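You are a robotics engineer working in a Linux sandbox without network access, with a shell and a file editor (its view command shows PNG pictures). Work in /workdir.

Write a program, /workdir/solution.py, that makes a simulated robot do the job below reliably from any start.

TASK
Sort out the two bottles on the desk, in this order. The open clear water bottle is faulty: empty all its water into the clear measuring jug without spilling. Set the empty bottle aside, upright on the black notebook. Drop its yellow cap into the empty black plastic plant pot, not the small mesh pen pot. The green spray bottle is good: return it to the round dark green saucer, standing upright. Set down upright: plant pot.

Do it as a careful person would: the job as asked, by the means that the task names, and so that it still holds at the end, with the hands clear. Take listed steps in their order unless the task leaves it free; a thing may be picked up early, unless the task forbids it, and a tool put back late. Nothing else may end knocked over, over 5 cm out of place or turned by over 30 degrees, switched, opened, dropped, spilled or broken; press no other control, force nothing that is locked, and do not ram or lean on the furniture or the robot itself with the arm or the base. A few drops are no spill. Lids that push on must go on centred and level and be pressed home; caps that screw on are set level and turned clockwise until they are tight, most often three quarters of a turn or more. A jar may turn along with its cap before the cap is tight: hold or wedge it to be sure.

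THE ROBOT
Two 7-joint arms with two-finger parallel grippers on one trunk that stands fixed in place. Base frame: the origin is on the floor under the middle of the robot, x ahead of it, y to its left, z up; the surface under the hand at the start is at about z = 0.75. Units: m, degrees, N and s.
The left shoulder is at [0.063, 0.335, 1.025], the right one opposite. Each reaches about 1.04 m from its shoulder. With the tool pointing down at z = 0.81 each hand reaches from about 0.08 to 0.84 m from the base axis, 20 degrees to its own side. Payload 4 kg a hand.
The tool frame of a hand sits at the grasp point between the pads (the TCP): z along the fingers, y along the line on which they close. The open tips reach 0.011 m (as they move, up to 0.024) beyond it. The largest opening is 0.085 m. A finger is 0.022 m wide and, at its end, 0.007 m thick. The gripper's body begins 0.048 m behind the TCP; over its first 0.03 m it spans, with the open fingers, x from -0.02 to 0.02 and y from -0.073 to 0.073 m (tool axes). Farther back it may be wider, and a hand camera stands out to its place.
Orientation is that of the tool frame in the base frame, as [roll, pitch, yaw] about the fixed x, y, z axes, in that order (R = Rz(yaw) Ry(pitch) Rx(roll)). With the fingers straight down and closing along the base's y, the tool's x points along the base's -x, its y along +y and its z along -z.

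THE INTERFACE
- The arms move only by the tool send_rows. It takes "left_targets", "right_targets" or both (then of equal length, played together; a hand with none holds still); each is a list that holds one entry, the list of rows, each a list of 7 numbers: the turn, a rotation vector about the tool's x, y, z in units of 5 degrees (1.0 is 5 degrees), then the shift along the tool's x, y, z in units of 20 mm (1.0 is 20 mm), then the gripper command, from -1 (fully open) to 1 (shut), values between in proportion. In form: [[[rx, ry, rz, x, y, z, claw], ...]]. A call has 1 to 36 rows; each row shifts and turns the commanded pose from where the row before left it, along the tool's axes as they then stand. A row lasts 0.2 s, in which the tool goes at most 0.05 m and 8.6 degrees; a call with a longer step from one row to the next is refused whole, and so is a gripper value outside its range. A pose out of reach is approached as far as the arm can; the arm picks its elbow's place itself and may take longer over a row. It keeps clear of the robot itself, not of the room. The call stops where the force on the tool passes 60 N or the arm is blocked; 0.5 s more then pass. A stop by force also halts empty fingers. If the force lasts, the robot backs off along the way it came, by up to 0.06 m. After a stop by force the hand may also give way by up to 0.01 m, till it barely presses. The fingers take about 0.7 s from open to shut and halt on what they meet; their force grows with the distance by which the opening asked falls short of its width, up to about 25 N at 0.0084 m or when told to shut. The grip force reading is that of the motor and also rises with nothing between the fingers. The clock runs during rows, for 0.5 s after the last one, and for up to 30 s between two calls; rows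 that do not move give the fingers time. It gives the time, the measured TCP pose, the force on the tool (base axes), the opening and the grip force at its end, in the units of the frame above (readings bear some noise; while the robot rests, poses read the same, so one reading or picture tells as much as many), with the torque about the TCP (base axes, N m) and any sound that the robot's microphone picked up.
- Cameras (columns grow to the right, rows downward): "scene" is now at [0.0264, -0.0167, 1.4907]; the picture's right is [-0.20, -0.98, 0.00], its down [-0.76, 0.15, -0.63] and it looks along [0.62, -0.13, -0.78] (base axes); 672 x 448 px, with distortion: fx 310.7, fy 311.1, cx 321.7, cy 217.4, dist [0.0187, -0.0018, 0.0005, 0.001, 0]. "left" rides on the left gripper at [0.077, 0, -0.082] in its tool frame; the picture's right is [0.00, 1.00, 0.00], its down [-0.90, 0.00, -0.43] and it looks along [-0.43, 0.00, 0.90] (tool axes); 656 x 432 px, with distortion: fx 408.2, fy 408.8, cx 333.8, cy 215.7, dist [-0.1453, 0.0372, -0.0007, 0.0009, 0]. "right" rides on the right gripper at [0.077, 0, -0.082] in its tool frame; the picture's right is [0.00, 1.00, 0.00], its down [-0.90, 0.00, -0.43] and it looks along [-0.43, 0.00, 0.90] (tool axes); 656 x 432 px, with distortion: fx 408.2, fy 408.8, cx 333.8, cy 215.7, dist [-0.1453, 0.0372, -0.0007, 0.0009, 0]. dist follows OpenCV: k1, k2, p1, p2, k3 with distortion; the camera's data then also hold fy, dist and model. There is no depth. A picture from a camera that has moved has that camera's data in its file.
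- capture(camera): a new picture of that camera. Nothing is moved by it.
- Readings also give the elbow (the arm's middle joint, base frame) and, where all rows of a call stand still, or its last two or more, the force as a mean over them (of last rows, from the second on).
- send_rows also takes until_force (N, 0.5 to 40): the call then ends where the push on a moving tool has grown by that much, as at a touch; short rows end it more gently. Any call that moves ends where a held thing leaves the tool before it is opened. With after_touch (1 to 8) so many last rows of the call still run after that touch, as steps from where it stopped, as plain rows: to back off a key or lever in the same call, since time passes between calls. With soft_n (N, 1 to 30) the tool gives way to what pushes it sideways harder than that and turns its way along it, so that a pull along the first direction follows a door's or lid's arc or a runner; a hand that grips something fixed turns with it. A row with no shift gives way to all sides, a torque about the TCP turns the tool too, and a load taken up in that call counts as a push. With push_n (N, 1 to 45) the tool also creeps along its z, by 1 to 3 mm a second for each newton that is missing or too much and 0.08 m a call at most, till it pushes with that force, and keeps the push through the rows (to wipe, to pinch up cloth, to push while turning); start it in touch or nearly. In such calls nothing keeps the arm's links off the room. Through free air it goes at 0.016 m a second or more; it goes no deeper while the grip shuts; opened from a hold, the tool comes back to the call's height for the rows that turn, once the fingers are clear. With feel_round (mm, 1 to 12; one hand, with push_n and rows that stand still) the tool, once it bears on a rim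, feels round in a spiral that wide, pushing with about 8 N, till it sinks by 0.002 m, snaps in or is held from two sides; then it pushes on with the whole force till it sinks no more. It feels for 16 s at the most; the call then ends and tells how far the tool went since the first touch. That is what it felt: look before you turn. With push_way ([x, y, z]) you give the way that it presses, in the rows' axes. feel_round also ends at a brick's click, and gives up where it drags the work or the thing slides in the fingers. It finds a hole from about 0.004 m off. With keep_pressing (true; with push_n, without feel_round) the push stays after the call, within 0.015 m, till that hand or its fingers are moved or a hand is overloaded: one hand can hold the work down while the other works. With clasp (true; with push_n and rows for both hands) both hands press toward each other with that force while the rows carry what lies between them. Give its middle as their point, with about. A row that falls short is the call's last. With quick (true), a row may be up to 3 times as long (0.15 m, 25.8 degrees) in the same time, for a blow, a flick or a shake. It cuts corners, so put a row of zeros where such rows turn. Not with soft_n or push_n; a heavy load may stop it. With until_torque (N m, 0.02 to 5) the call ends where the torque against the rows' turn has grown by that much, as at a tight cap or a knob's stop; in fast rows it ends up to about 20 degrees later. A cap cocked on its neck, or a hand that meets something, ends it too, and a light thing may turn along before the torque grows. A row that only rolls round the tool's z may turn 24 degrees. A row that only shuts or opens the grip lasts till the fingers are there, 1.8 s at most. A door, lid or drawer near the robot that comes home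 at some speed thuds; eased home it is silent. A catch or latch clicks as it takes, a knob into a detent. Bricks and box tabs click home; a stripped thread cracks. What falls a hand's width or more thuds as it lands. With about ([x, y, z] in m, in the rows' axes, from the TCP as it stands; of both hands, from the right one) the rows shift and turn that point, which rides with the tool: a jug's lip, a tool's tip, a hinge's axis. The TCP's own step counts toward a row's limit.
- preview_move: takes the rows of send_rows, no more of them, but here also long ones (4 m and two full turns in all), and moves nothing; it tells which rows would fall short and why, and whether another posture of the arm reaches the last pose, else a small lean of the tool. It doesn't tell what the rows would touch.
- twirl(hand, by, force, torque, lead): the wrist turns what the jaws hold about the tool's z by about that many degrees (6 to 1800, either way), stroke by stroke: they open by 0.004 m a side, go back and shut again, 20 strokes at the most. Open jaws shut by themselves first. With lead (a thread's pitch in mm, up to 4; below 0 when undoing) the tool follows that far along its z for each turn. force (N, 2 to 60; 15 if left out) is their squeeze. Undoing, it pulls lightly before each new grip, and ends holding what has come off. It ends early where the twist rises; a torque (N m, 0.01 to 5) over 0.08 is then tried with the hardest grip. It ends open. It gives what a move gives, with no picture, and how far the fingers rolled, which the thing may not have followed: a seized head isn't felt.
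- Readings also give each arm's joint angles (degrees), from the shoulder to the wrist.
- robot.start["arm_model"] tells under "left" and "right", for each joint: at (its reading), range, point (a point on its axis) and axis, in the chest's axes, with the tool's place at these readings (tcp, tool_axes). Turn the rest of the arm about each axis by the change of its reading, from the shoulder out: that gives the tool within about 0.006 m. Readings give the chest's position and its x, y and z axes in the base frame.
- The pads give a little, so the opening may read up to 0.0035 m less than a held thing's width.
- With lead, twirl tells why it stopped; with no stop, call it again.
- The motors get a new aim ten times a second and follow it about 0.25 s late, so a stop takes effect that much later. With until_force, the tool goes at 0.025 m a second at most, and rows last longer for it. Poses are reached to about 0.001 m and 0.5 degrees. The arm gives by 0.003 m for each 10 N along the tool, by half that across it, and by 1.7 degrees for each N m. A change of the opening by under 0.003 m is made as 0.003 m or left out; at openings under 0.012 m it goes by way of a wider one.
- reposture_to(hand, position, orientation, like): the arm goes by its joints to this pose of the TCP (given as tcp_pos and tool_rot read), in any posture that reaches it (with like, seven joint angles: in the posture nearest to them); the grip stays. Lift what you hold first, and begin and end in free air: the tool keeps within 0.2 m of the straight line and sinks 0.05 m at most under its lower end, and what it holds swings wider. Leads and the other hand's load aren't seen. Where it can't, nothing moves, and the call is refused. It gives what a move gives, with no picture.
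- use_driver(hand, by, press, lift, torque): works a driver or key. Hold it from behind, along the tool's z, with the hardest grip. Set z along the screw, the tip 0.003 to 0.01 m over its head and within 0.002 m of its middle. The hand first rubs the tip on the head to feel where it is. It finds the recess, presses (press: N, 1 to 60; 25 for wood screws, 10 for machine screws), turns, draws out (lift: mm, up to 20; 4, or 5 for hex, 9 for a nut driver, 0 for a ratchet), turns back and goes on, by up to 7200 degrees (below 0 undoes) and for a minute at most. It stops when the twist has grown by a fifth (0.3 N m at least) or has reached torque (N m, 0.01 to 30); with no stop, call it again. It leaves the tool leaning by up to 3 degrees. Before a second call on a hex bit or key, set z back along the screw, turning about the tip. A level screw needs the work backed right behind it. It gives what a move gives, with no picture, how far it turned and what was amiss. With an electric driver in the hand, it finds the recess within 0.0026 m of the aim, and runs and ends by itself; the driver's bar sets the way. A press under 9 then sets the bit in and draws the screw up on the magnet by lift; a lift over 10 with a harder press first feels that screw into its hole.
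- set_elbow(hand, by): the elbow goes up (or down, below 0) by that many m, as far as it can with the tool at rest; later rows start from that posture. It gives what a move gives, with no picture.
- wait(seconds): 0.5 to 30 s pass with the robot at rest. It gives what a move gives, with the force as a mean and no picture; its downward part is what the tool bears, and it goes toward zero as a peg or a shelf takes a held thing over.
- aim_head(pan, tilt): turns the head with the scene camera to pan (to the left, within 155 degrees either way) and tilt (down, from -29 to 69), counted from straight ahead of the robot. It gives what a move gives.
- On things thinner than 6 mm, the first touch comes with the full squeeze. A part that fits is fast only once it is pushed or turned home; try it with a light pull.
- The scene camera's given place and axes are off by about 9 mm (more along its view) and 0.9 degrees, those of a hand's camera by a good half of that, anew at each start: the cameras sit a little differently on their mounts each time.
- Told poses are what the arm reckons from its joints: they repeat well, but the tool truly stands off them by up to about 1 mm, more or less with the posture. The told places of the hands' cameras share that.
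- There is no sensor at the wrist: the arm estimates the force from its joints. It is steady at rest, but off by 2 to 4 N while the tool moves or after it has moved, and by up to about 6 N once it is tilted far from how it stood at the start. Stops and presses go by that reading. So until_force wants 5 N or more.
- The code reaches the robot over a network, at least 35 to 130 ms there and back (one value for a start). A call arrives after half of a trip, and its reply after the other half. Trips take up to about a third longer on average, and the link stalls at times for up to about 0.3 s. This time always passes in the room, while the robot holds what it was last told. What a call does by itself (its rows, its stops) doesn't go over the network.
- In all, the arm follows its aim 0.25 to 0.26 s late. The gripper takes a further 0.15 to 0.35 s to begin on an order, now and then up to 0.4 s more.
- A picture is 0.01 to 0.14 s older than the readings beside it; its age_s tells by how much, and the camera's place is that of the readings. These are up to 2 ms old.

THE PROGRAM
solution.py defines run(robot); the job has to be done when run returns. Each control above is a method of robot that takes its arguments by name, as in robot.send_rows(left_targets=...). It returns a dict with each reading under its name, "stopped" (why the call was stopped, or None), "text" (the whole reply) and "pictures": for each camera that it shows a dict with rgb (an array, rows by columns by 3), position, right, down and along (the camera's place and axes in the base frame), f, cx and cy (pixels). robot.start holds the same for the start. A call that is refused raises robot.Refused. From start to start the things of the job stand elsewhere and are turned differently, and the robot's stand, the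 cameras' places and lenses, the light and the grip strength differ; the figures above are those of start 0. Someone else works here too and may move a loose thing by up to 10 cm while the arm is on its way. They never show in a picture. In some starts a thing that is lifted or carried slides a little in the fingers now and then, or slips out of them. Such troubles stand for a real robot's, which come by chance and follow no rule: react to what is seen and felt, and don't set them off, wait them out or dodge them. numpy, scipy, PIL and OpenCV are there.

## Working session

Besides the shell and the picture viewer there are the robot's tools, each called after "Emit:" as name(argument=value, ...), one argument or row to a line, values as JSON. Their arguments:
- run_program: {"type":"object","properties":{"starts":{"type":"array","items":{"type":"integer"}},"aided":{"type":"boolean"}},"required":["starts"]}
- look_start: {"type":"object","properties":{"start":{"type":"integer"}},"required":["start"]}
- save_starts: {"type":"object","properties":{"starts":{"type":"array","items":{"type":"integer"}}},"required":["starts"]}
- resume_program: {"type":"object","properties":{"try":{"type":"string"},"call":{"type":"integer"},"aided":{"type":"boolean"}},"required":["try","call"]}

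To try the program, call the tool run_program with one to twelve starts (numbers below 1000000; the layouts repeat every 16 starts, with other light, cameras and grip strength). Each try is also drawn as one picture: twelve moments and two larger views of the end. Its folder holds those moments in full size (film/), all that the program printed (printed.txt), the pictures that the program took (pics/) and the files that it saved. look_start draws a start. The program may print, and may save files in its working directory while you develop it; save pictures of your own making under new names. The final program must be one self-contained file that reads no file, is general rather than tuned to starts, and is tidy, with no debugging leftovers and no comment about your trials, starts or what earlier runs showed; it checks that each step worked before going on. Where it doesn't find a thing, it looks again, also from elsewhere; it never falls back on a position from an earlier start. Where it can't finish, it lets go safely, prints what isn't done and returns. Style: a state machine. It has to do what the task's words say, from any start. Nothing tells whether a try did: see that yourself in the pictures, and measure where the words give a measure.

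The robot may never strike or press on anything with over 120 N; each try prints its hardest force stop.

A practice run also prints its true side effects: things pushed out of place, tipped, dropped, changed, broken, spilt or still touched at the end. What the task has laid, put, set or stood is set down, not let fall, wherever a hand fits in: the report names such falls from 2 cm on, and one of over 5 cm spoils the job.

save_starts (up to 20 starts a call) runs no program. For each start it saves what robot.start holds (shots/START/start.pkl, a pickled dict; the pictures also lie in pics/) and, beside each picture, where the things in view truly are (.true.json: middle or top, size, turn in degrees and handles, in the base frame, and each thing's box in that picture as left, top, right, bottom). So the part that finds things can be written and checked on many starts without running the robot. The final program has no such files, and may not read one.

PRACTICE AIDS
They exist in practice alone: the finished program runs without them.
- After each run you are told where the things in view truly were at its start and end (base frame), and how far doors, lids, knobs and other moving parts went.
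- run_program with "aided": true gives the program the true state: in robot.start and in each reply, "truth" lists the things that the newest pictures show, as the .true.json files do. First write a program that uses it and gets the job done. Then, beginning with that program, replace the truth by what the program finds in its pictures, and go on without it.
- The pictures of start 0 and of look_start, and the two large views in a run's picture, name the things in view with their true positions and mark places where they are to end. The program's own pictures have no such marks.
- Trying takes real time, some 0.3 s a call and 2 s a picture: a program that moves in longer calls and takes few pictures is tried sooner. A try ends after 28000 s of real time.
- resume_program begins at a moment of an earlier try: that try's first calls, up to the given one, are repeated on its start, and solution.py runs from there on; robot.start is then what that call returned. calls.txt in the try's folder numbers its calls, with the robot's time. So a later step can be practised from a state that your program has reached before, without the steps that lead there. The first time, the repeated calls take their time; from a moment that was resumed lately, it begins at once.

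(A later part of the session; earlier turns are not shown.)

```bash
cd /workdir; python3 tools/brief.py 011 | cut -c1-190 | awk '!seen[$0]++' | head -150
```

```text
===== 011_start0 real 775 
   stand_bottle # 36 send_rows left 21 t 100.7 [0.7605, 0.284, 0.9003] [-47  80 -70  72   5  38  82] gap 0.0848 0.1 F [-2.1, -0.1, -2.1]  {'heard': 'thud'}
   stand_bottle !! stand_bottle: the left hand was stopped: TEST DROP
   survey CHANGE water bottle [0.618, 0.217, 1.042] -> [0.763, 0.281, 0.87] tilt 1 yaw 104.0 inhand [-48.  -1.  20.] tilt 0
   survey find jug 3 0.66 [0.536 0.131 0.75 ] yaw 29 err [-2. -1.  1.] dyaw 163
   stand_bottle !! stand_bottle: the left hand fell short of its pose
   stand_sprayer !! stand_sprayer: the right hand was stopped: TEST DROP
   survey CHANGE plant saucer [0.48, -0.55, 0.76] -> [0.469, -0.556, 0.76] tilt 0 yaw -97.0
   survey find sprayer 3 0.24/0.69 [ 0.54  -0.307  0.776] yaw 23 FALLEN -66 err [-4. -1.  1.] dyaw 0
   take_sprayer find sprayer 1 0.39/0.72 [ 0.544 -0.309  0.785] yaw 23 FALLEN -66 err [ 1. -2.  7.] dyaw 0
   take_sprayer find sprayer 1 0.41/0.62 [ 0.545 -0.311  0.779] yaw 24 FALLEN -65 err [ 3. -4.  8.] dyaw 1
   take_sprayer !! take_sprayer: the sprayer has moved
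   survey find sprayer 3 0.34/0.68 [ 0.541 -0.306  0.778] yaw 22 FALLEN -66 err [-4. -1.  3.] dyaw 0
   take_sprayer find sprayer 1 0.38/0.74 [ 0.544 -0.308  0.786] yaw 23 FALLEN -66 err [ 0. -2.  5.] dyaw 0
   take_sprayer find sprayer 1 0.42/0.64 [ 0.547 -0.31   0.776] yaw 22 FALLEN -67 err [ 1. -4.  4.] dyaw 0
   stand_sprayer CHANGE plant mister [0.58, -0.413, 0.772] -> [0.477, -0.557, 0.897] tilt 3 yaw 122.0 inhand [-4. -1.  9.] tilt 0
   low pot 85 note 74 sauc 88 mug 65 tamb 85 spra 24 bott 75 jug 66 cap 73 bott* 81 jug** 80 note* 91 cap** 109 pot** 97 spra* 38 sauc* 100
===== 011_start1 real 669 
   stand_bottle # 32 send_rows left 14 t 96.3 [0.7024, 0.2442, 1.0204] [-53  56 -72 102   7   6  53] gap 0.0852 0.2 F [-2.3, -1.9, -0.8]  {'heard': 'thud'}
   plan [(40, 32), (40, 32), ((40, 32), 0), -45, -45] ease 0.42
   low pot 96 note 73 sauc 91 mug 62 tamb 93 spra 70 bott 70 jug 78 cap 105 bott* 64 jug** 94 note* 84 cap** 102 pot** 93 spra* 76 sauc* 94
===== 011_start2 real 647 
   stand_bottle # 33 send_rows left 20 t 100.6 [0.7351, 0.2168, 1.0203] [  3  29  -6 111   7 -25  -2] gap 0.0851 0.1 F [-1.6, 2.1, -0.7]  {'heard': 'thud'}
   survey find sprayer 3 0.22/0.71 [ 0.687 -0.442  0.78 ] yaw -131 FALLEN 138 err [1. 2. 0.] dyaw 0
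   take_sprayer find sprayer 1 0.42/0.79 [ 0.685 -0.438  0.783] yaw -130 FALLEN 139 err [-2.  5.  8.] dyaw 1
   take_sprayer find sprayer 1 0.39/0.70 [ 0.692 -0.439  0.772] yaw -130 FALLEN 140 err [ 4.  3. -4.] dyaw 1
   stand_sprayer CHANGE plant mister [0.608, -0.363, 0.772] -> [0.53, -0.594, 0.899] tilt 8 yaw 124.0 inhand [-3. -2.  6.] tilt 0
   low pot 92 note 97 sauc 87 mug 60 tamb 80 spra 22 bott 78 jug 78 cap 85 bott* 82 jug** 80 note* 105 cap** 109 pot** 99 spra* 39 sauc* 107
===== 011_start3 real 2290
   plan [(-10, 25), (-10, 25), ((-10, 25), 0), (-90, 0), (-90, 0), -75, -75] ease 0.50
   pour as_held bottle [(array([-0.003,  0.002, -0.653]), 0.24355703431214512), (array([-0.004,  0.002,  4.318]), 0.5228187564028204)] CHANGED
   pour CHANGE water bottle [0.577, 0.083, 1.041] -> [0.581, 0.085, 1.046] tilt 4 yaw -47.0 inhand [ 3. -0. -3.] tilt 1
   stand_bottle # 34 send_rows left 14 t 103.9 [0.6984, 0.1815, 1.0238] [ 23  26   2 111 -50 -24  36] gap 0.0853 0.0 F [-0.4, 0.5, 1.9]  {'heard': 'thud'}
   survey CHANGE water jug [0.595, -0.038, 0.822] -> [0.593, -0.034, 0.822] tilt 0 yaw 1.0
   survey find sprayer 3 0.18/0.61 [ 0.665 -0.269  0.78 ] yaw -7 FALLEN 81 err [-2. -0.  0.] dyaw 0
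   plan [(0, 0.146, 5, False), (0, 0.146, 5, False), ((0, 0.146, 5, False), 0), 165, 165] ease 0.37
   take_sprayer find sprayer 1 0.37/0.63 [ 0.666 -0.267  0.778] yaw -8 FALLEN 81 err [-0.  2.  2.] dyaw 0
   take_sprayer find sprayer 1 0.41/0.60 [ 0.673 -0.264  0.77 ] yaw -5 FALLEN 84 err [1. 5. 0.] dyaw 2
   survey find sprayer 3 0.27/0.63 [ 0.666 -0.27   0.78 ] yaw -7 FALLEN 81 err [-2. -2. -1.] dyaw 0
   plan [(0, 0.146, 5, False), (0, 0.146, 5, False), ((0, 0.146, 5, False), 0), 150, 150] ease 0.37
   take_sprayer find sprayer 1 0.36/0.62 [ 0.667 -0.265  0.778] yaw -7 FALLEN 82 err [-1.  4. -3.] dyaw 0
   take_sprayer find sprayer 1 0.37/0.54 [ 0.665 -0.261  0.768] yaw -8 FALLEN 81 err [-1.  8. -4.] dyaw 0
   stand_sprayer CHANGE plant mister [0.674, -0.156, 0.772] -> [0.557, -0.441, 0.893] tilt 4 yaw -29.0 inhand [ 8. -3.  2.] tilt 0
   survey !! survey: there is no clear way for the arm
   survey # 156 reposture_to right  t 386.4 [0.3427, -0.314, 1.3417] [ 18 -13  25  67 -15 104   8] gap 0.0847 0.1 F [0.9, 1.3, 0.7]  {'heard': 'thud, thud'}
   survey CHANGE plant saucer [0.562, -0.444, 0.76] -> [0.512, -0.466, 0.76] tilt 0 yaw -176.0
   survey find sprayer 3 0.19/0.25 NONE
   survey find sprayer 4 0.17/0.24 NONE
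   survey find sprayer 5 0.16/0.25 NONE
   survey find sprayer 6 0.16/0.25 NONE
   survey find sprayer 7 0.17/0.24 NONE
   survey find sprayer 8 0.17/0.24 NONE
   survey find sprayer 9 0.17/0.24 NONE
   survey !! survey: the sprayer is not to be found
   survey find sprayer 3 0.18/0.25 NONE
   survey find sprayer 5 0.16/0.26 NONE
   survey find sprayer 6 0.16/0.27 NONE
   survey find sprayer 7 0.16/0.25 NONE
   survey find sprayer 8 0.16/0.25 NONE
   survey find sprayer 9 0.16/0.25 NONE
   survey find sprayer 6 0.16/0.26 NONE
   survey find sprayer 4 0.17/0.25 NONE
   survey find sprayer 5 0.17/0.27 NONE
   survey find sprayer 6 0.17/0.27 NONE
   survey find sprayer 3 0.18/0.24 NONE
   survey find sprayer 7 0.16/0.24 NONE
   survey find sprayer 8 0.16/0.24 NONE
   survey find sprayer 9 0.16/0.24 NONE
   low pot 100 note 94 sauc 104 mug 65 tamb 91 spra 16 bott 70 jug 72 cap 98 bott* 70 jug** 90 note* 96 cap** 105 pot** 96 spra* 36 sauc* 112
===== 011_start4 real 790 
   stand_bottle # 34 send_rows left 17 t 107.7 [0.7757, 0.239, 0.9862] [ -8  39  -3  99  63 -35 -40] gap 0.0851 0.1 F [4.9, -2.5, 0.6]  {'heard': 'thud'}
   survey find bottle 3 0.31/0.60 NONE
   survey find bottle 4 0.32/0.80 [0.742 0.275 0.791] yaw 42 FALLEN 131 err [ 0. -2. -3.]
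   take_bottle find bottle 1 0.31/0.82 [0.745 0.274 0.787] yaw 40 FALLEN 131 err [ 3. -2. -8.]
   take_bottle find bottle 1 0.31/0.74 [0.742 0.276 0.79 ] yaw -138 FALLEN 131 err [ 0. -1. -5.]
   survey CHANGE plant saucer [0.507, -0.336, 0.76] -> [0.515, -0.328, 0.76] tilt 0 yaw -9.0
   survey find sprayer 3 0.20/0.61 [ 0.711 -0.197  0.779] yaw 116 FALLEN 26 err [2. 1. 1.] dyaw 0
   take_sprayer !! take_sprayer: there is no clear way for the arm
   survey find sprayer 3 0.28/0.73 [ 0.713 -0.195  0.78 ] yaw 116 FALLEN 26 err [ 4.  3. -1.] dyaw 0
   survey find sprayer 3 0.28/0.70 [ 0.714 -0.192  0.772] yaw 115 FALLEN 26 err [ 6.  5. -4.] dyaw -1
   survey find sprayer 3 0.28/0.68 [ 0.718 -0.193  0.781] yaw 117 FALLEN 27 err [ 8.  6. -2.] dyaw 0
   survey find sprayer 3 0.29/0.64 [ 0.72  -0.193  0.779] yaw 117 FALLEN 27 err [10.  7. -1.] dyaw 0
   survey find sprayer 3 0.29/0.62 [ 0.711 -0.196  0.78 ] yaw 116 FALLEN 26 err [2. 2. 0.] dyaw 0
   give_up !! Not done: stand the spray bottle on the saucer.
   low pot 92 note 97 sauc 109 mug 73 tamb 94 spra 20 bott 31 jug 73 cap 98 bott* 31 jug** 82 note* 102 cap** 102 pot** 89 spra* 78
===== 011_start5 real 525 
   survey find bottle 3 0.37/0.67 [ 0.538 -0.273  0.777] yaw -92 FALLEN -2 err [ 0. -1. -2.]
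   take_bottle !! take_bottle: there is no way to take the bottle and go on
   survey find bottle 3 0.37/0.80 [ 0.537 -0.273  0.778] yaw 87 FALLEN -2 err [-0. -1. -2.]
   survey find bottle 3 0.37/0.79 [ 0.537 -0.274  0.78 ] yaw 87 FALLEN -2 err [-1. -1. -1.]
   survey find bottle 3 0.37/0.80 [ 0.537 -0.274  0.778] yaw 87 FALLEN -2 err [-0. -1. -2.]
   survey find bottle 3 0.37/0.79 [ 0.537 -0.274  0.78 ] yaw -92 FALLEN -2 err [-1. -1. -1.]
   survey find bottle 3 0.37/0.80 [ 0.537 -0.274  0.779] yaw 87 FALLEN -2 err [-1. -0. -1.]
   give_up !! Not done: stand the water bottle on the notebook.
   give_up !! Not done: drop the cap into the plant pot.
   low pot 99 note 98 sauc 87 mug 69 tamb 101 spra 77 bott 37 jug 84 cap 91 bott* 86 jug** 59
===== 011_start6 real 484 
   stand_bottle # 33 send_rows left 16 t 96.7 [0.716, 0.2595, 1.021] [ 22  28  10 114 -35 -28  19] gap 0.0853 0.1 F [-1.3, 0.9, -4.0]  {'heard': 'thud'}
   survey find bottle 3 0.36/0.74 [0.67  0.226 0.781] yaw 166 FALLEN -103 err [-1. -4. -0.]
   survey find bottle 3 0.35/0.85 [0.67  0.227 0.781] yaw -13 FALLEN -103 err [-1. -4. -0.]
   survey find bottle 3 0.39/0.84 [0.671 0.226 0.781] yaw 166 FALLEN -103 err [-1. -4. -0.]
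   survey find bottle 3 0.35/0.85 [0.67  0.226 0.781] yaw -13 FALLEN -103 err [-1. -4. -0.]
   survey find bottle 3 0.37/0.86 [0.67  0.226 0.781] yaw -13 FALLEN -103 err [-1. -4.  0.]
   survey find bottle 3 0.38/0.87 [0.67  0.227 0.782] yaw 166 FALLEN -103 err [-1. -4.  0.]
   low pot 88 note 100 sauc 99 mug 79 tamb 96 spra 69 bott 35 jug 76 cap 91 bott* 82 jug** 86
===== 011_start7 real 2165
   plan [(-25, 32), (-25, 32), ((-25, 32), 0), (-75, 0), (-75, 0), -75, -75] ease 0.54
   stand_bottle # 41 send_rows left 15 t 118.7 [0.7009, 0.2387, 1.0265] [  28   48   -9   65 -114  -84   68] gap 0.0848 0.0 F [-2.8, 2.0, 3.7]  {'heard': 'thud'}
   survey find sprayer 3 0.26/0.40 NONE
   survey find sprayer 4 0.29/0.46 NONE
   survey find sprayer 5 0.32/0.43 NONE
   survey find sprayer 6 0.32/0.47 NONE
   survey find sprayer 7 0.33/0.45 NONE
   survey find sprayer 8 0.33/0.45 NONE
   survey find sprayer 9 0.33/0.45 NONE
   survey find sprayer 3 0.26/0.42 NONE
   survey find sprayer 4 0.30/0.43 NONE
   survey find sprayer 5 0.32/0.46 NONE
   survey find sprayer 6 0.33/0.49 NONE
   survey find sprayer 7 0.33/0.47 NONE
   survey find sprayer 8 0.33/0.47 NONE
   survey find sprayer 9 0.33/0.47 NONE
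   survey find sprayer 3 0.26/0.36 NONE
   survey find sprayer 5 0.32/0.44 NONE
   survey find sprayer 7 0.33/0.44 NONE
   survey find sprayer 8 0.33/0.44 NONE
   survey find sprayer 9 0.33/0.44 NONE
   survey find sprayer 4 0.29/0.47 NONE
   survey find sprayer 6 0.33/0.50 NONE
   survey find sprayer 4 0.29/0.44 NONE
   survey find sprayer 5 0.32/0.47 NONE
   survey find sprayer 6 0.32/0.41 NONE
   survey find sprayer 7 0.33/0.48 NONE
   survey find sprayer 8 0.33/0.48 NONE
   survey find sprayer 9 0.33/0.48 NONE
   survey find sprayer 3 0.25/0.36 NONE
   survey find sprayer 4 0.29/0.45 NONE
   survey find sprayer 5 0.31/0.43 NONE
   low pot 99 note 92 sauc 107 mug 68 tamb 89 spra 25 bott 71 jug 57 cap 88 bott* 82 jug** 78 note* 107 cap** 109 pot** 96 spra* 85
```

View /workdir/runs/011_start3/film.png

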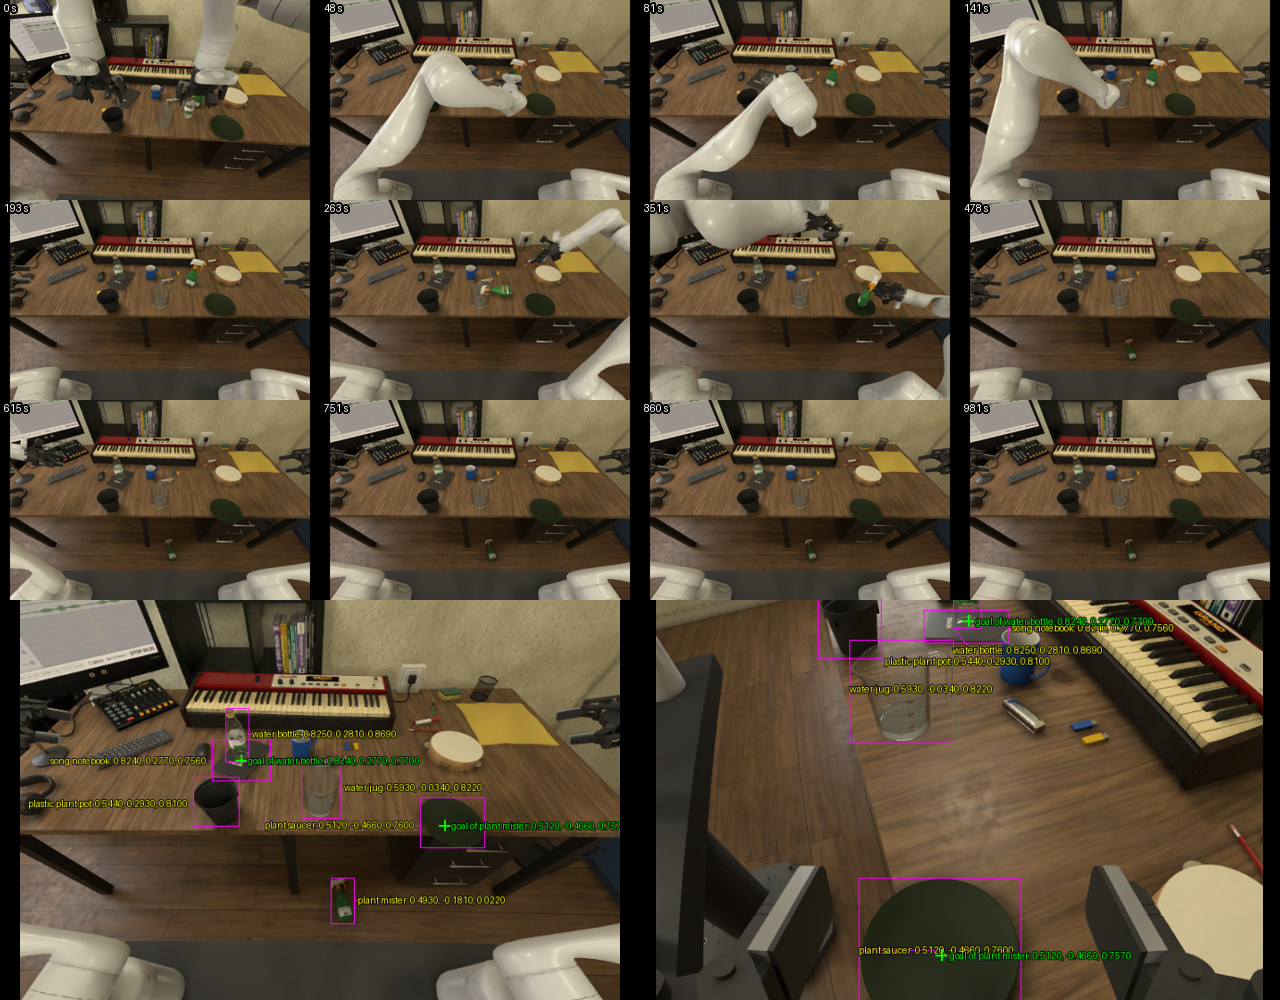

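```bash
cd /workdir; grep -n "" runs/011_start3/log.txt | sed -n '/== state stand_sprayer/,$p' | awk '/# 13[5-9]|# 14|# 15[0-8]/,0' | head -60 | cut -c1-200; grep -n "fell short" -B8 runs/011_start0/log.txt | cut -c1-200
```

```text
253:# 135 send_rows right 1 t 334.8 [0.6869, -0.1156, 0.7741] [  31   67   31   47  -25   73 -108] gap 0.0323 24.2 F [-2.7, 0.0, 8.3]  
254:# 136 send_rows right 29 t 341.2 [0.6655, -0.2646, 0.9593] [-28  66 -10  69 -69  91 -47] gap 0.0323 24.1 F [2.2, 1.7, -4.5]  
255:== state stand_sprayer 680
256:  plan_stand [150, 150] ease 0.81
257:# 137 send_rows right 14 t 344.6 [0.5604, -0.4473, 0.9348] [-51  60  -4  91 -70  92 -28] gap 0.0323 24.7 F [2.7, 1.1, -4.0]  
258:# 138 reposture_to left  t 348.0 [0.4699, 0.2964, 1.4943] [ 75 -38  41  79   9  51  55] gap 0.0853 0.0 F [-0.8, 2.3, 0.0]  
259:# 139 reposture_to left  t 351.2 [0.4574, -0.1058, 1.3458] [ 52  -4   4 101   8   4  33] gap 0.0853 0.0 F [0.3, 2.2, 2.0]  
260:# 140 reposture_to left  t 354.3 [0.4194, -0.1984, 1.0585] [ 26  30 -36 123  -2 -44  19] gap 0.0853 0.1 F [0.5, 1.3, 1.3]  
261:  CHANGE plant mister [0.674, -0.156, 0.772] -> [0.557, -0.441, 0.893] tilt 4 yaw -29.0 inhand [ 8. -3.  2.] tilt 0
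262:# 141 capture left shot 39
263:# 142 reposture_to left  t 357.5 [0.4588, -0.1048, 1.3477] [ 47  -4   0 101  -7   3  47] gap 0.0853 0.0 F [-0.3, 0.8, 1.3]  
264:# 143 reposture_to left  t 361.0 [0.4713, 0.2973, 1.4934] [ 43 -22  47  79 -39  59  89] gap 0.0853 0.1 F [0.3, 0.2, 1.5]  
265:# 144 reposture_to left  t 364.5 [0.511, 0.559, 1.1311] [100 -71  80  57  14  98  74] gap 0.0853 0.1 F [-0.2, 0.6, 2.2]  
266:# 145 capture right shot 40
267:# 146 capture scene shot 41
268:  as_held sprayer [(array([0.007, 0.004, 1.97 ]), 0.551982391031145), (array([0.009, 0.004, 2.358]), 0.5895895343396613)] 
269:  find saucer 2 1.12 [ 0.561 -0.441  0.75 ] yaw 24 err [-1.  3. -1.]
270:# 147 send_rows right 1 t 367.2 [0.5595, -0.4439, 0.9359] [-50  60  -4  92 -70  92 -28] gap 0.0323 24.9 F [1.5, 2.1, -3.6]  
271:# 148 send_rows right 34 t 372.0 [0.5594, -0.4444, 0.9095] [-50  63  -4  91 -70  91 -26] gap 0.0323 24.7 F [1.8, 2.0, -2.6] stopped in row 21 (right hand): the force on the tool changed by as much
272:# 149 send_rows right 16 t 373.3 [0.5595, -0.4445, 0.9094] [-50  63  -4  91 -70  91 -26] gap 0.0323 24.2 F [2.2, 2.4, -2.2] stopped in row 3 (right hand): the force on the tool changed by as much 
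273:# 150 send_rows right 1 t 374.6 [0.5591, -0.4438, 0.9099] [-50  63  -4  91 -70  91 -26] gap 0.0843 0.2 F [2.8, 0.8, 1.3]  
274:# 151 send_rows right 10 t 377.2 [0.5246, -0.5048, 0.9983] [-57  55  -2  87 -66 100 -36] gap 0.0847 0.1 F [1.3, 1.5, -5.8]  
275:== state survey 777
276:!! survey: there is no clear way for the arm
277:== state recover 777
278:# 152 send_rows left 1 t 378.0 [0.5108, 0.5593, 1.1316] [100 -71  80  57  14  98  74] gap 0.0853 0.1 F [-0.4, 0.9, 2.2]  
279:# 153 send_rows right 9 t 380.4 [0.4895, -0.565, 1.0507] [-66  53  -9  78 -60 105 -46] gap 0.0847 0.0 F [2.4, 2.1, -5.0]  
280:# 154 send_rows right 1 t 381.1 [0.4896, -0.5648, 1.0504] [-66  53  -9  78 -60 105 -46] gap 0.0847 0.0 F [2.5, 2.0, -4.7]  
281:== state survey 787
282:# 155 reposture_to right  t 383.8 [0.4746, -0.3599, 1.1621] [-25  20   7  73 -38 104 -19] gap 0.0843 0.0 F [1.3, 0.0, -6.6]  
283:# 156 reposture_to right  t 386.4 [0.3427, -0.314, 1.3417] [ 18 -13  25  67 -15 104   8] gap 0.0847 0.1 F [0.9, 1.3, 0.7]  {'heard': 'thud, thud'}
284:# 157 reposture_to right  t 390.6 [0.2845, -0.4927, 1.3853] [ 34 -18  87  63 -40 116  77] gap 0.0847 0.0 F [1.6, 1.4, 0.2]  
285:# 158 reposture_to right  t 394.3 [0.5108, -0.5584, 1.1316] [100 -72  79  57  15  98  73] gap 0.0847 0.0 F [0.9, 1.3, -0.4]  
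286:# 159 aim_head right  t 395.4 [0.5107, -0.5585, 1.1319] [100 -72  79  57  15  98  73] gap 0.0847 0.1 F [0.7, 1.3, -0.3]  
287:  CHANGE plant mister [0.557, -0.441, 0.893] -> [0.493, -0.181, 0.022] tilt 95 yaw 100.0 
288:  CHANGE plant saucer [0.562, -0.444, 0.76] -> [0.512, -0.466, 0.76] tilt 0 yaw -176.0 
289:# 160 capture scene shot 42
290:# 161 capture left shot 43
291:# 162 capture right shot 44
292:  find pot 3 1.14 [0.545 0.293 0.75 ] yaw -22 err [1. 0. 0.]
293:  find notebook 3 1.04 [0.826 0.279 0.75 ] yaw 67 err [2. 2. 0.]
294:  find saucer 3 1.04 [ 0.512 -0.466  0.75 ] yaw 13 err [-0. -0. -1.]
295:  find mug 3 0.85 [0.85  0.036 0.75 ] yaw 2 err [-1. -1.  0.]
296:  find tambourine 3 0.92 [ 0.851 -0.586  0.75 ] yaw -7 err [-4.  5.  0.]
297:  find sprayer 3 0.19/0.25 NONE
298:  find bottle 3 0.85 [0.825 0.28  0.763] yaw 0 err [-0. -1.  0.]
299:  find jug 3 0.87 [ 0.578 -0.033  0.75 ] yaw 0 err [2. 1. 1.] dyaw 0
300:  find sprayer 3 0.19/0.25 NONE
301:# 163 reposture_to right  t 409.4 [0.4645, -0.6061, 1.0552] [ 87 -73  82  72  22  88  73] gap 0.0847 0.1 F [1.6, 3.5, 1.1]  
302:# 164 capture right shot 45
303:# 165 reposture_to right  t 410.9 [0.5107, -0.5593, 1.1321] [100 -72  79  57  16  98  73] gap 0.0847 0.0 F [1.9, 0.7, 0.2]  
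304:  find sprayer 4 0.17/0.24 NONE
305:  find sprayer 4 0.17/0.24 NONE
306:# 166 reposture_to right  t 421.1 [0.6793, -0.554, 1.0297] [118 -76  88  44  28  86  73] gap 0.0847 0.1 F [0.7, 1.0, 0.9]  
307:# 167 capture right shot 46
308:# 168 reposture_to right  t 423.5 [0.5105, -0.5598, 1.1318] [100 -72  79  57  15  98  73] gap 0.0847 0.1 F [2.3, 1.6, 0.3]  
309:  find sprayer 5 0.16/0.25 NONE
310:  find sprayer 5 0.16/0.25 NONE
311:# 169 reposture_to left  t 435.4 [0.5495, 0.2007, 1.0297] [128 -80  72  89  38  71  50] gap 0.0853 0.0 F [0.8, 2.3, 2.2]  
312:# 170 capture left shot 47
74-  find mug 3 0.72 [0.753 0.08  0.75 ] yaw -21 err [ 3. -7.  0.]
75-  find tambourine 3 0.99 [ 0.746 -0.538  0.75 ] yaw -5
76-  find sprayer 3 0.85 [ 0.651 -0.216  0.75 ] yaw 15 err [-1. -2.  1.] dyaw 0
77-  find jug 3 0.66 [0.536 0.131 0.75 ] yaw 29 err [-2. -1.  1.] dyaw 163
78-  find cap 3 0.73/1.10/0.64 [0.57  0.469 0.75 ] yaw 14 err [-0. -1.  0.]
79-== state stand_bottle 272
80-  plan_stand [-150, -150] ease 1.00
81-# 43 send_rows left 15 t 114.0 [0.7598, 0.2789, 0.8989] [-47  80 -70  73   4  36  83] gap 0.0592 24.6 F [-3.6, 0.1, 20.3]  
82:!! stand_bottle: the left hand fell short of its pose
```

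```bash
cd /workdir; ls runs | tr '\n' ' '; grep -l "left the tool" runs/0{0,10}*/*.txt 2>/dev/null; for d in runs/010_start48 runs/010_start51; do grep -n -B3 -A3 "left the tool\|CHANGED" $d/log.txt | cut -c1-220; done; cat runs/0{0,10}*/printed.txt 2>/dev/null | cut -c1-150 | grep -i "stopped\|not held" | sort | uniq -c
```

```text
002_start0 003_start10 004_start13 005_start0 006_start1 006_start13 006_start2 006_start3 006_start4 006_start8 007_start5 007_start6 007_start7 008_start21 008_start23 008_start25 008_start27 008_start28 008_start30 009_start3 009_start32 009_start33 009_start34 009_start36 009_start37 009_start39 009_start40 010_start41 010_start42 010_start43 010_start44 010_start45 010_start46 010_start47 010_start48 010_start49 010_start50 010_start51 010_start54 011_start0 011_start1 011_start2 011_start3 011_start4 011_start5 011_start6 011_start7 runs/006_start2/log.txt
runs/006_start3/log.txt
runs/008_start27/log.txt
runs/010_start48/log.txt
runs/010_start48/printed.txt
runs/010_start51/log.txt
99-# 57 send_rows left 1 t 146.6 [0.5724, 0.4709, 0.7749] [ -7  48  15  88 -15  46 -12] gap 0.0312 36.7 F [0.4, 1.3, 2.6]  
100-# 58 send_rows left 13 t 149.8 [0.5699, 0.4714, 0.9599] [ -6  34  18  77 -11  71 -16] gap 0.0312 36.7 F [-0.5, 0.7, 1.2]  
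101-== state drop_cap 497
102:# 59 send_rows left 8 t 151.1 [0.563, 0.4188, 0.9723] [  0  31  16  80  -8  71 -16] gap 0.0 27.5 F [0.9, 0.7, 1.4] stopped in row 4 (left hand): the held thing left the tool; the commanded pose is now the measured on
103:!! drop_cap: the left hand was stopped: stopped in row 4 (left hand): the held thing left the tool; the commanded pose is now the measured one
104-== state recover 499
105-# 60 send_rows left 6 t 152.9 [0.5626, 0.4185, 1.0506] [ -1  28  16  69  -8  83 -17] gap 0.0 27.5 F [-0.1, -0.8, 0.4]  
106-# 61 send_rows left 1 t 154.5 [0.5627, 0.4185, 1.0503] [ -1  28  16  69  -8  83 -17] gap 0.0851 0.1 F [-0.1, -0.9, 0.2]  
--
176-# 97 send_rows right 3 t 232.6 [0.6527, -0.2141, 0.9978] [ 37  33  45  82 -34  57  29] gap 0.0239 36.6 F [0.1, 0.1, -2.6]  
177-== state stand_sprayer 672
178-  plan_stand [-120, -120] ease 1.00
179:# 98 send_rows right 22 t 235.7 [0.5501, -0.4092, 0.9986] [ 35  21  59 103 -28  48  24] gap 0.0 21.2 F [0.2, 2.3, 2.2] stopped in row 13 (right hand): the held thing left the tool; the commanded pose is now the measu
180:!! stand_sprayer: the right hand was stopped: stopped in row 13 (right hand): the held thing left the tool; the commanded pose is now the measured one
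181-== state recover 678
182-# 99 send_rows left 1 t 236.4 [0.5111, 0.5588, 1.1318] [100 -72  78  57  16  98  72] gap 0.0851 0.0 F [1.5, -0.6, 0.4]  
183-# 100 send_rows right 6 t 238.2 [0.5263, -0.4048, 1.0642] [ 43  13  64  99 -17  56  14] gap 0.0 20.5 F [-1.3, 1.3, -1.5]  
153-# 87 reposture_to left  t 223.3 [0.5114, 0.5588, 1.1309] [100 -72  80  57  15  98  73] gap 0.0852 0.1 F [-1.1, 0.0, 0.9]  
154-# 88 capture right shot 25
155-# 89 capture scene shot 26
156:  as_held sprayer [(array([-0.004, -0.   ,  1.571]), 0.1861822747222803), (array([-0.026,  0.03 ,  6.144]), 0.5886506272250396)] CHANGED
157-  find saucer 2 0.21 NONE
158-!! stand_sprayer: the saucer is no longer seen
159-== state recover 635
--
215-== state recover 760
216-# 123 send_rows left 1 t 303.6 [0.5112, 0.5593, 1.1311] [100 -72  80  57  15  98  74] gap 0.0852 0.0 F [-1.3, -0.3, 0.0]  
217-  plan_stand [-45, -45] ease 1.00
218:# 124 send_rows right 17 t 307.5 [0.7733, -0.2793, 1.0367] [146 -60 100  57  46  67  24] gap 0.0 13.0 F [-1.3, 1.4, 1.9] stopped in row 17 (right hand): the held thing left the tool; the commanded pose is now the mea
219-  plan_stand [-15, -15] ease 1.00
220-# 125 send_rows right 15 t 311.1 [0.5686, -0.4174, 1.038] [115 -64  82  75  38  86  57] gap 0.0 12.7 F [-2.0, 0.0, 1.3]  
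221-# 126 send_rows right 34 t 318.5 [0.5688, -0.4173, 0.9886] [114 -68  84  80  41  81  58] gap 0.0 12.7 F [-1.6, 0.5, 1.5]  
      1 dict_keys(['stopped', 'text', 't', 'left_tcp_pos', 'left_tool_rot', 'left_ft_force', 'left_torque', 'left_finger_gap', 'left_gripper_force', 'left_joi
      1 drop_cap: the left hand was stopped: stopped in row 4 (left hand): the held thing left the tool; the commanded pose is now the measured one
      1 left_ft_force: [0 dict_keys(['stopped', 'text', 't', 'left_tcp_pos', 'left_tool_rot', 'left_ft_force', 'left_torque', 'left_finger_gap', 'left_gripper
      1 pour: the left hand was stopped: stopped in row 9 (left hand): the arm was blocked (upper arm on something outside); the commanded pose is now the mea
      1 recover: the bottle is not held properly
      1 recover: the sprayer is not held properly
      1 stand_sprayer: the right hand was stopped: stopped in row 13 (right hand): the held thing left the tool; the commanded pose is now the measured one
      1 taken dict_keys(['stopped', 'text', 'taken', 'truth', 'pictures'])
      1 {'stopped': None, 'text': 'every row is in reach', 'every row is in reach': '', 'truth': [{'name': 'water bottle', 'centre': [0.576, -0.103, 0.856], '
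      1 {'stopped': None, 'text': 'left hand would fall short: row 2 (row 2: joint 1 at its end (1 is at the shoulder); short by 0.663 m and 0.0 degrees; no c
```

```bash
cd /workdir; for d in runs/006_start2 runs/006_start3 runs/008_start27; do echo == $d; grep -n -B3 -A2 "left the tool" $d/log.txt | cut -c1-220 | head -24; done; sed -n 140,152p runs/010_start51/log.txt | cut -c1-220; sed -n 215,235p runs/010_start51/log.txt | cut -c1-200; grep -c CHANGED runs/0{0,10}*/log.txt | grep -v ":0"
```

```text
== runs/006_start2
58-# 44 capture left
59-# 45 send_rows left 7 t 91.7 [0.6194, 0.4199, 0.7748] [-38  71 -67  78  65  73  48] gap 0.0604 0.0 F [0.9, 1.1, 0.3]  
60-# 46 send_rows left 1 t 93.0 [0.6194, 0.4199, 0.7749] [-38  71 -67  78  65  73  48] gap 0.0315 23.7 F [0.8, 1.0, 0.3]  
61:# 47 send_rows left 10 t 94.3 [0.62, 0.4202, 0.8523] [-39  65 -71  74  60  80  51] gap 0.0 19.7 F [0.9, 0.4, 0.0] stopped in row 4 (left hand): the held thing left the tool; the commanded pose is now the measured one 
62:SETBACK the left hand was stopped: stopped in row 4 (left hand): the held thing left the tool; the commanded pose is now the measured one
63-# 48 capture scene
64-# 49 capture left
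== runs/006_start3
89-# 70 send_rows right 5 t 139.7 [0.7696, -0.2822, 1.0318] [ -3  46  20  54 125 -75  85] gap 0.0241 24.6 F [1.4, 1.6, -6.4]  
90-== state stand_sprayer 461
91-140 1.0
92:# 71 send_rows right 11 t 141.3 [0.6831, -0.349, 1.0336] [ -8  35  21  75 125 -72  97] gap 0.0 20.0 F [1.5, 1.3, 1.0] stopped in row 5 (right hand): the held thing left the tool; the commanded pose is now the measured
93:SETBACK the right hand was stopped: stopped in row 5 (right hand): the held thing left the tool; the commanded pose is now the measured one
94-  CHANGE plant mister [0.764, -0.29, 0.862] -> [0.586, -0.23, 0.807] tilt 98 yaw 43.0 inhand [ 51. 149. 122.]
95-# 72 capture scene
== runs/008_start27
104-!! stand_bottle: the notebook has moved
105-== state recover 426
106-  plan_stand [-135, -135] ease 1.00
107:# 61 send_rows left 16 t 179.0 [0.7976, 0.339, 1.0025] [-51  84 -98  73  56  40  34] gap 0.0136 2.4 F [2.2, -0.1, -0.1] stopped in row 10 (left hand): the held thing left the tool; the commanded pose is now the measu
108-# 62 send_rows left 36 t 186.7 [0.7965, 0.3398, 0.9479] [-51  88 -95  76  57  36  36] gap 0.0 16.0 F [0.3, -0.4, 0.4]  
109-# 63 send_rows left 36 t 194.5 [0.7967, 0.3404, 0.8939] [-52  94 -94  76  60  34  39] gap 0.0 16.2 F [0.7, 1.5, -0.2]  
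  find sprayer 1 0.82 [ 0.769 -0.283  0.75 ] yaw 57 err [ 0. -1.  1.] dyaw 0
# 79 send_rows right 13 t 203.4 [0.77, -0.2832, 0.9585] [140 -71  96  63  46  61  40] gap 0.0852 0.0 F [-0.8, 0.9, 1.4]  
# 80 send_rows right 1 t 205.2 [0.7698, -0.2834, 0.9589] [140 -71  96  63  46  61  40] gap 0.024 20.7 F [-1.4, 1.1, 1.5]  
# 81 send_rows right 3 t 206.3 [0.7698, -0.2828, 0.9957] [142 -68  94  58  45  66  40] gap 0.024 21.0 F [-1.2, 0.0, -4.1]  
== state stand_sprayer 599
  plan_stand [-15, -15] ease 1.00
# 82 send_rows right 16 t 210.4 [0.5616, -0.4428, 0.998] [111 -71  82  78  38  83  62] gap 0.024 20.4 F [-1.5, 1.6, -3.8]  {'heard': 'thud'}
# 83 reposture_to left  t 213.8 [0.4095, 0.1129, 1.517] [ 74 -25  36  76 -14  52  60] gap 0.0852 0.0 F [0.2, 0.4, 1.8]  
# 84 reposture_to left  t 216.9 [0.4504, -0.2493, 1.1253] [ 48  21  -8  96 -45   4  49] gap 0.0852 0.1 F [-0.4, -0.5, 1.4]  
  CHANGE plant mister [0.764, -0.29, 0.862] -> [0.563, -0.442, 0.864] tilt 5 yaw 75.0 inhand [-16.   1.  36.] tilt 0
  CHANGE plant saucer [0.562, -0.444, 0.76] -> [0.432, -0.518, 0.01] tilt 180 yaw -1.0 
# 85 capture left shot 24
# 86 reposture_to left  t 220.2 [0.4069, 0.1112, 1.5185] [ 74 -25  36  76 -15  52  61] gap 0.0852 0.0 F [-0.6, -1.2, 0.5]  
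== state recover 760
# 123 send_rows left 1 t 303.6 [0.5112, 0.5593, 1.1311] [100 -72  80  57  15  98  74] gap 0.0852 0.0 F [-1.3, -0.3, 0.0]  
  plan_stand [-45, -45] ease 1.00
# 124 send_rows right 17 t 307.5 [0.7733, -0.2793, 1.0367] [146 -60 100  57  46  67  24] gap 0.0 13.0 F [-1.3, 1.4, 1.9] stopped in row 17 (right hand): the held thing left the tool; the commanded pos
  plan_stand [-15, -15] ease 1.00
# 125 send_rows right 15 t 311.1 [0.5686, -0.4174, 1.038] [115 -64  82  75  38  86  57] gap 0.0 12.7 F [-2.0, 0.0, 1.3]  
# 126 send_rows right 34 t 318.5 [0.5688, -0.4173, 0.9886] [114 -68  84  80  41  81  58] gap 0.0 12.7 F [-1.6, 0.5, 1.5]  
# 127 send_rows right 4 t 319.9 [0.569, -0.4175, 0.9832] [114 -68  84  80  41  80  58] gap 0.0 13.2 F [-1.5, 0.5, 1.7]  
!! recover: the sprayer is not held properly
== state recover 781
# 128 send_rows left 1 t 320.7 [0.511, 0.5595, 1.1311] [100 -72  80  57  15  98  74] gap 0.0852 0.0 F [-1.2, -0.6, -0.1]  
# 129 send_rows right 6 t 322.5 [0.5594, -0.455, 1.0494] [113 -64  81  70  37  91  61] gap 0.0 13.0 F [-1.4, 0.7, -0.3]  
# 130 send_rows right 1 t 324.2 [0.5593, -0.4552, 1.0494] [113 -64  81  70  37  91  61] gap 0.0852 0.0 F [-1.4, 0.7, -0.3]  
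== state survey 785
# 131 reposture_to right  t 326.2 [0.5109, -0.5587, 1.1318] [100 -72  79  57  15  98  73] gap 0.0852 0.1 F [-3.5, -0.8, 0.4]  
# 132 aim_head right  t 327.2 [0.5109, -0.5587, 1.1321] [100 -72  79  57  15  98  73] gap 0.0852 0.1 F [-3.3, -0.7, 0.6]  
  CHANGE plant mister [0.562, -0.444, 0.864] -> [0.745, -0.305, 0.862] tilt 0 yaw 50.0 
# 133 capture scene shot 36
# 134 capture left shot 37
# 135 capture right shot 38
  find pot 3 1.13 [0.545 0.293 0.75 ] yaw -18 err [1. 0. 0.]
runs/007_start6/log.txt:2
runs/009_start32/log.txt:1
runs/009_start37/log.txt:2
runs/010_start43/log.txt:1
runs/010_start46/log.txt:1
runs/010_start51/log.txt:1
```

```bash
cd /workdir; grep -n "CHANGE plant mister" runs/011_start7/log.txt | head -3; grep -n "capture" runs/011_start7/log.txt | sed -n '30,36p'; python3 tools/data.py 011_start7:31,32,33,34 2 640; cat tools/ov.py | head -20
```

```text
200:  CHANGE plant mister [0.792, -0.315, 0.862] -> [0.676, -0.303, 0.792] tilt 85 yaw -78.0 
201:# 114 capture scene shot 29
202:# 115 capture left shot 30
203:# 116 capture right shot 31
214:# 118 capture right shot 32
219:# 121 capture right shot 33
225:# 125 capture left shot 34
231:# 129 capture left shot 35
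"""overlay of true things on gauged views: ov.py run:k,k ..."""
import sys; sys.path.insert(0,'tools')
from ev import *
ims=[]
for spec in sys.argv[1:]:
    r,ks=spec.split(':'); P=Replay(r); P.all()
    for k in map(int,ks.split(',')):
        v=P.view(k); i=cv2.resize(cv2.imread(P.S[k]['file']),None,fx=1.25,fy=1.25,interpolation=cv2.INTER_CUBIC)
        for n in m.LOOKS:
            T=true(P.truth(*range(max(k,2)+1)),n)
            if T is None: continue
            for p in m.LOOKS[n].parts:
                px,d=v.project(T.foot+p.corners@T.axes.T)
                if d.min()>.05: cv2.polylines(i,[cv2.convexHull((((px+.5)*1.25-.5)*16).astype(np.int32))],True,(255,0,255),1,cv2.LINE_AA,4)
        cv2.putText(i,f"{r} {k} {P.S[k]['camera']}",(5,20),0,0.6,(0,255,255),2); ims.append(cv2.resize(i,(820,540)))
while len(ims)%2: ims.append(ims[0]*0)
cv2.imwrite('view/b.jpg',np.vstack([np.hstack(ims[i:i+2]) for i in range(0,len(ims),2)]),[1,90])
```

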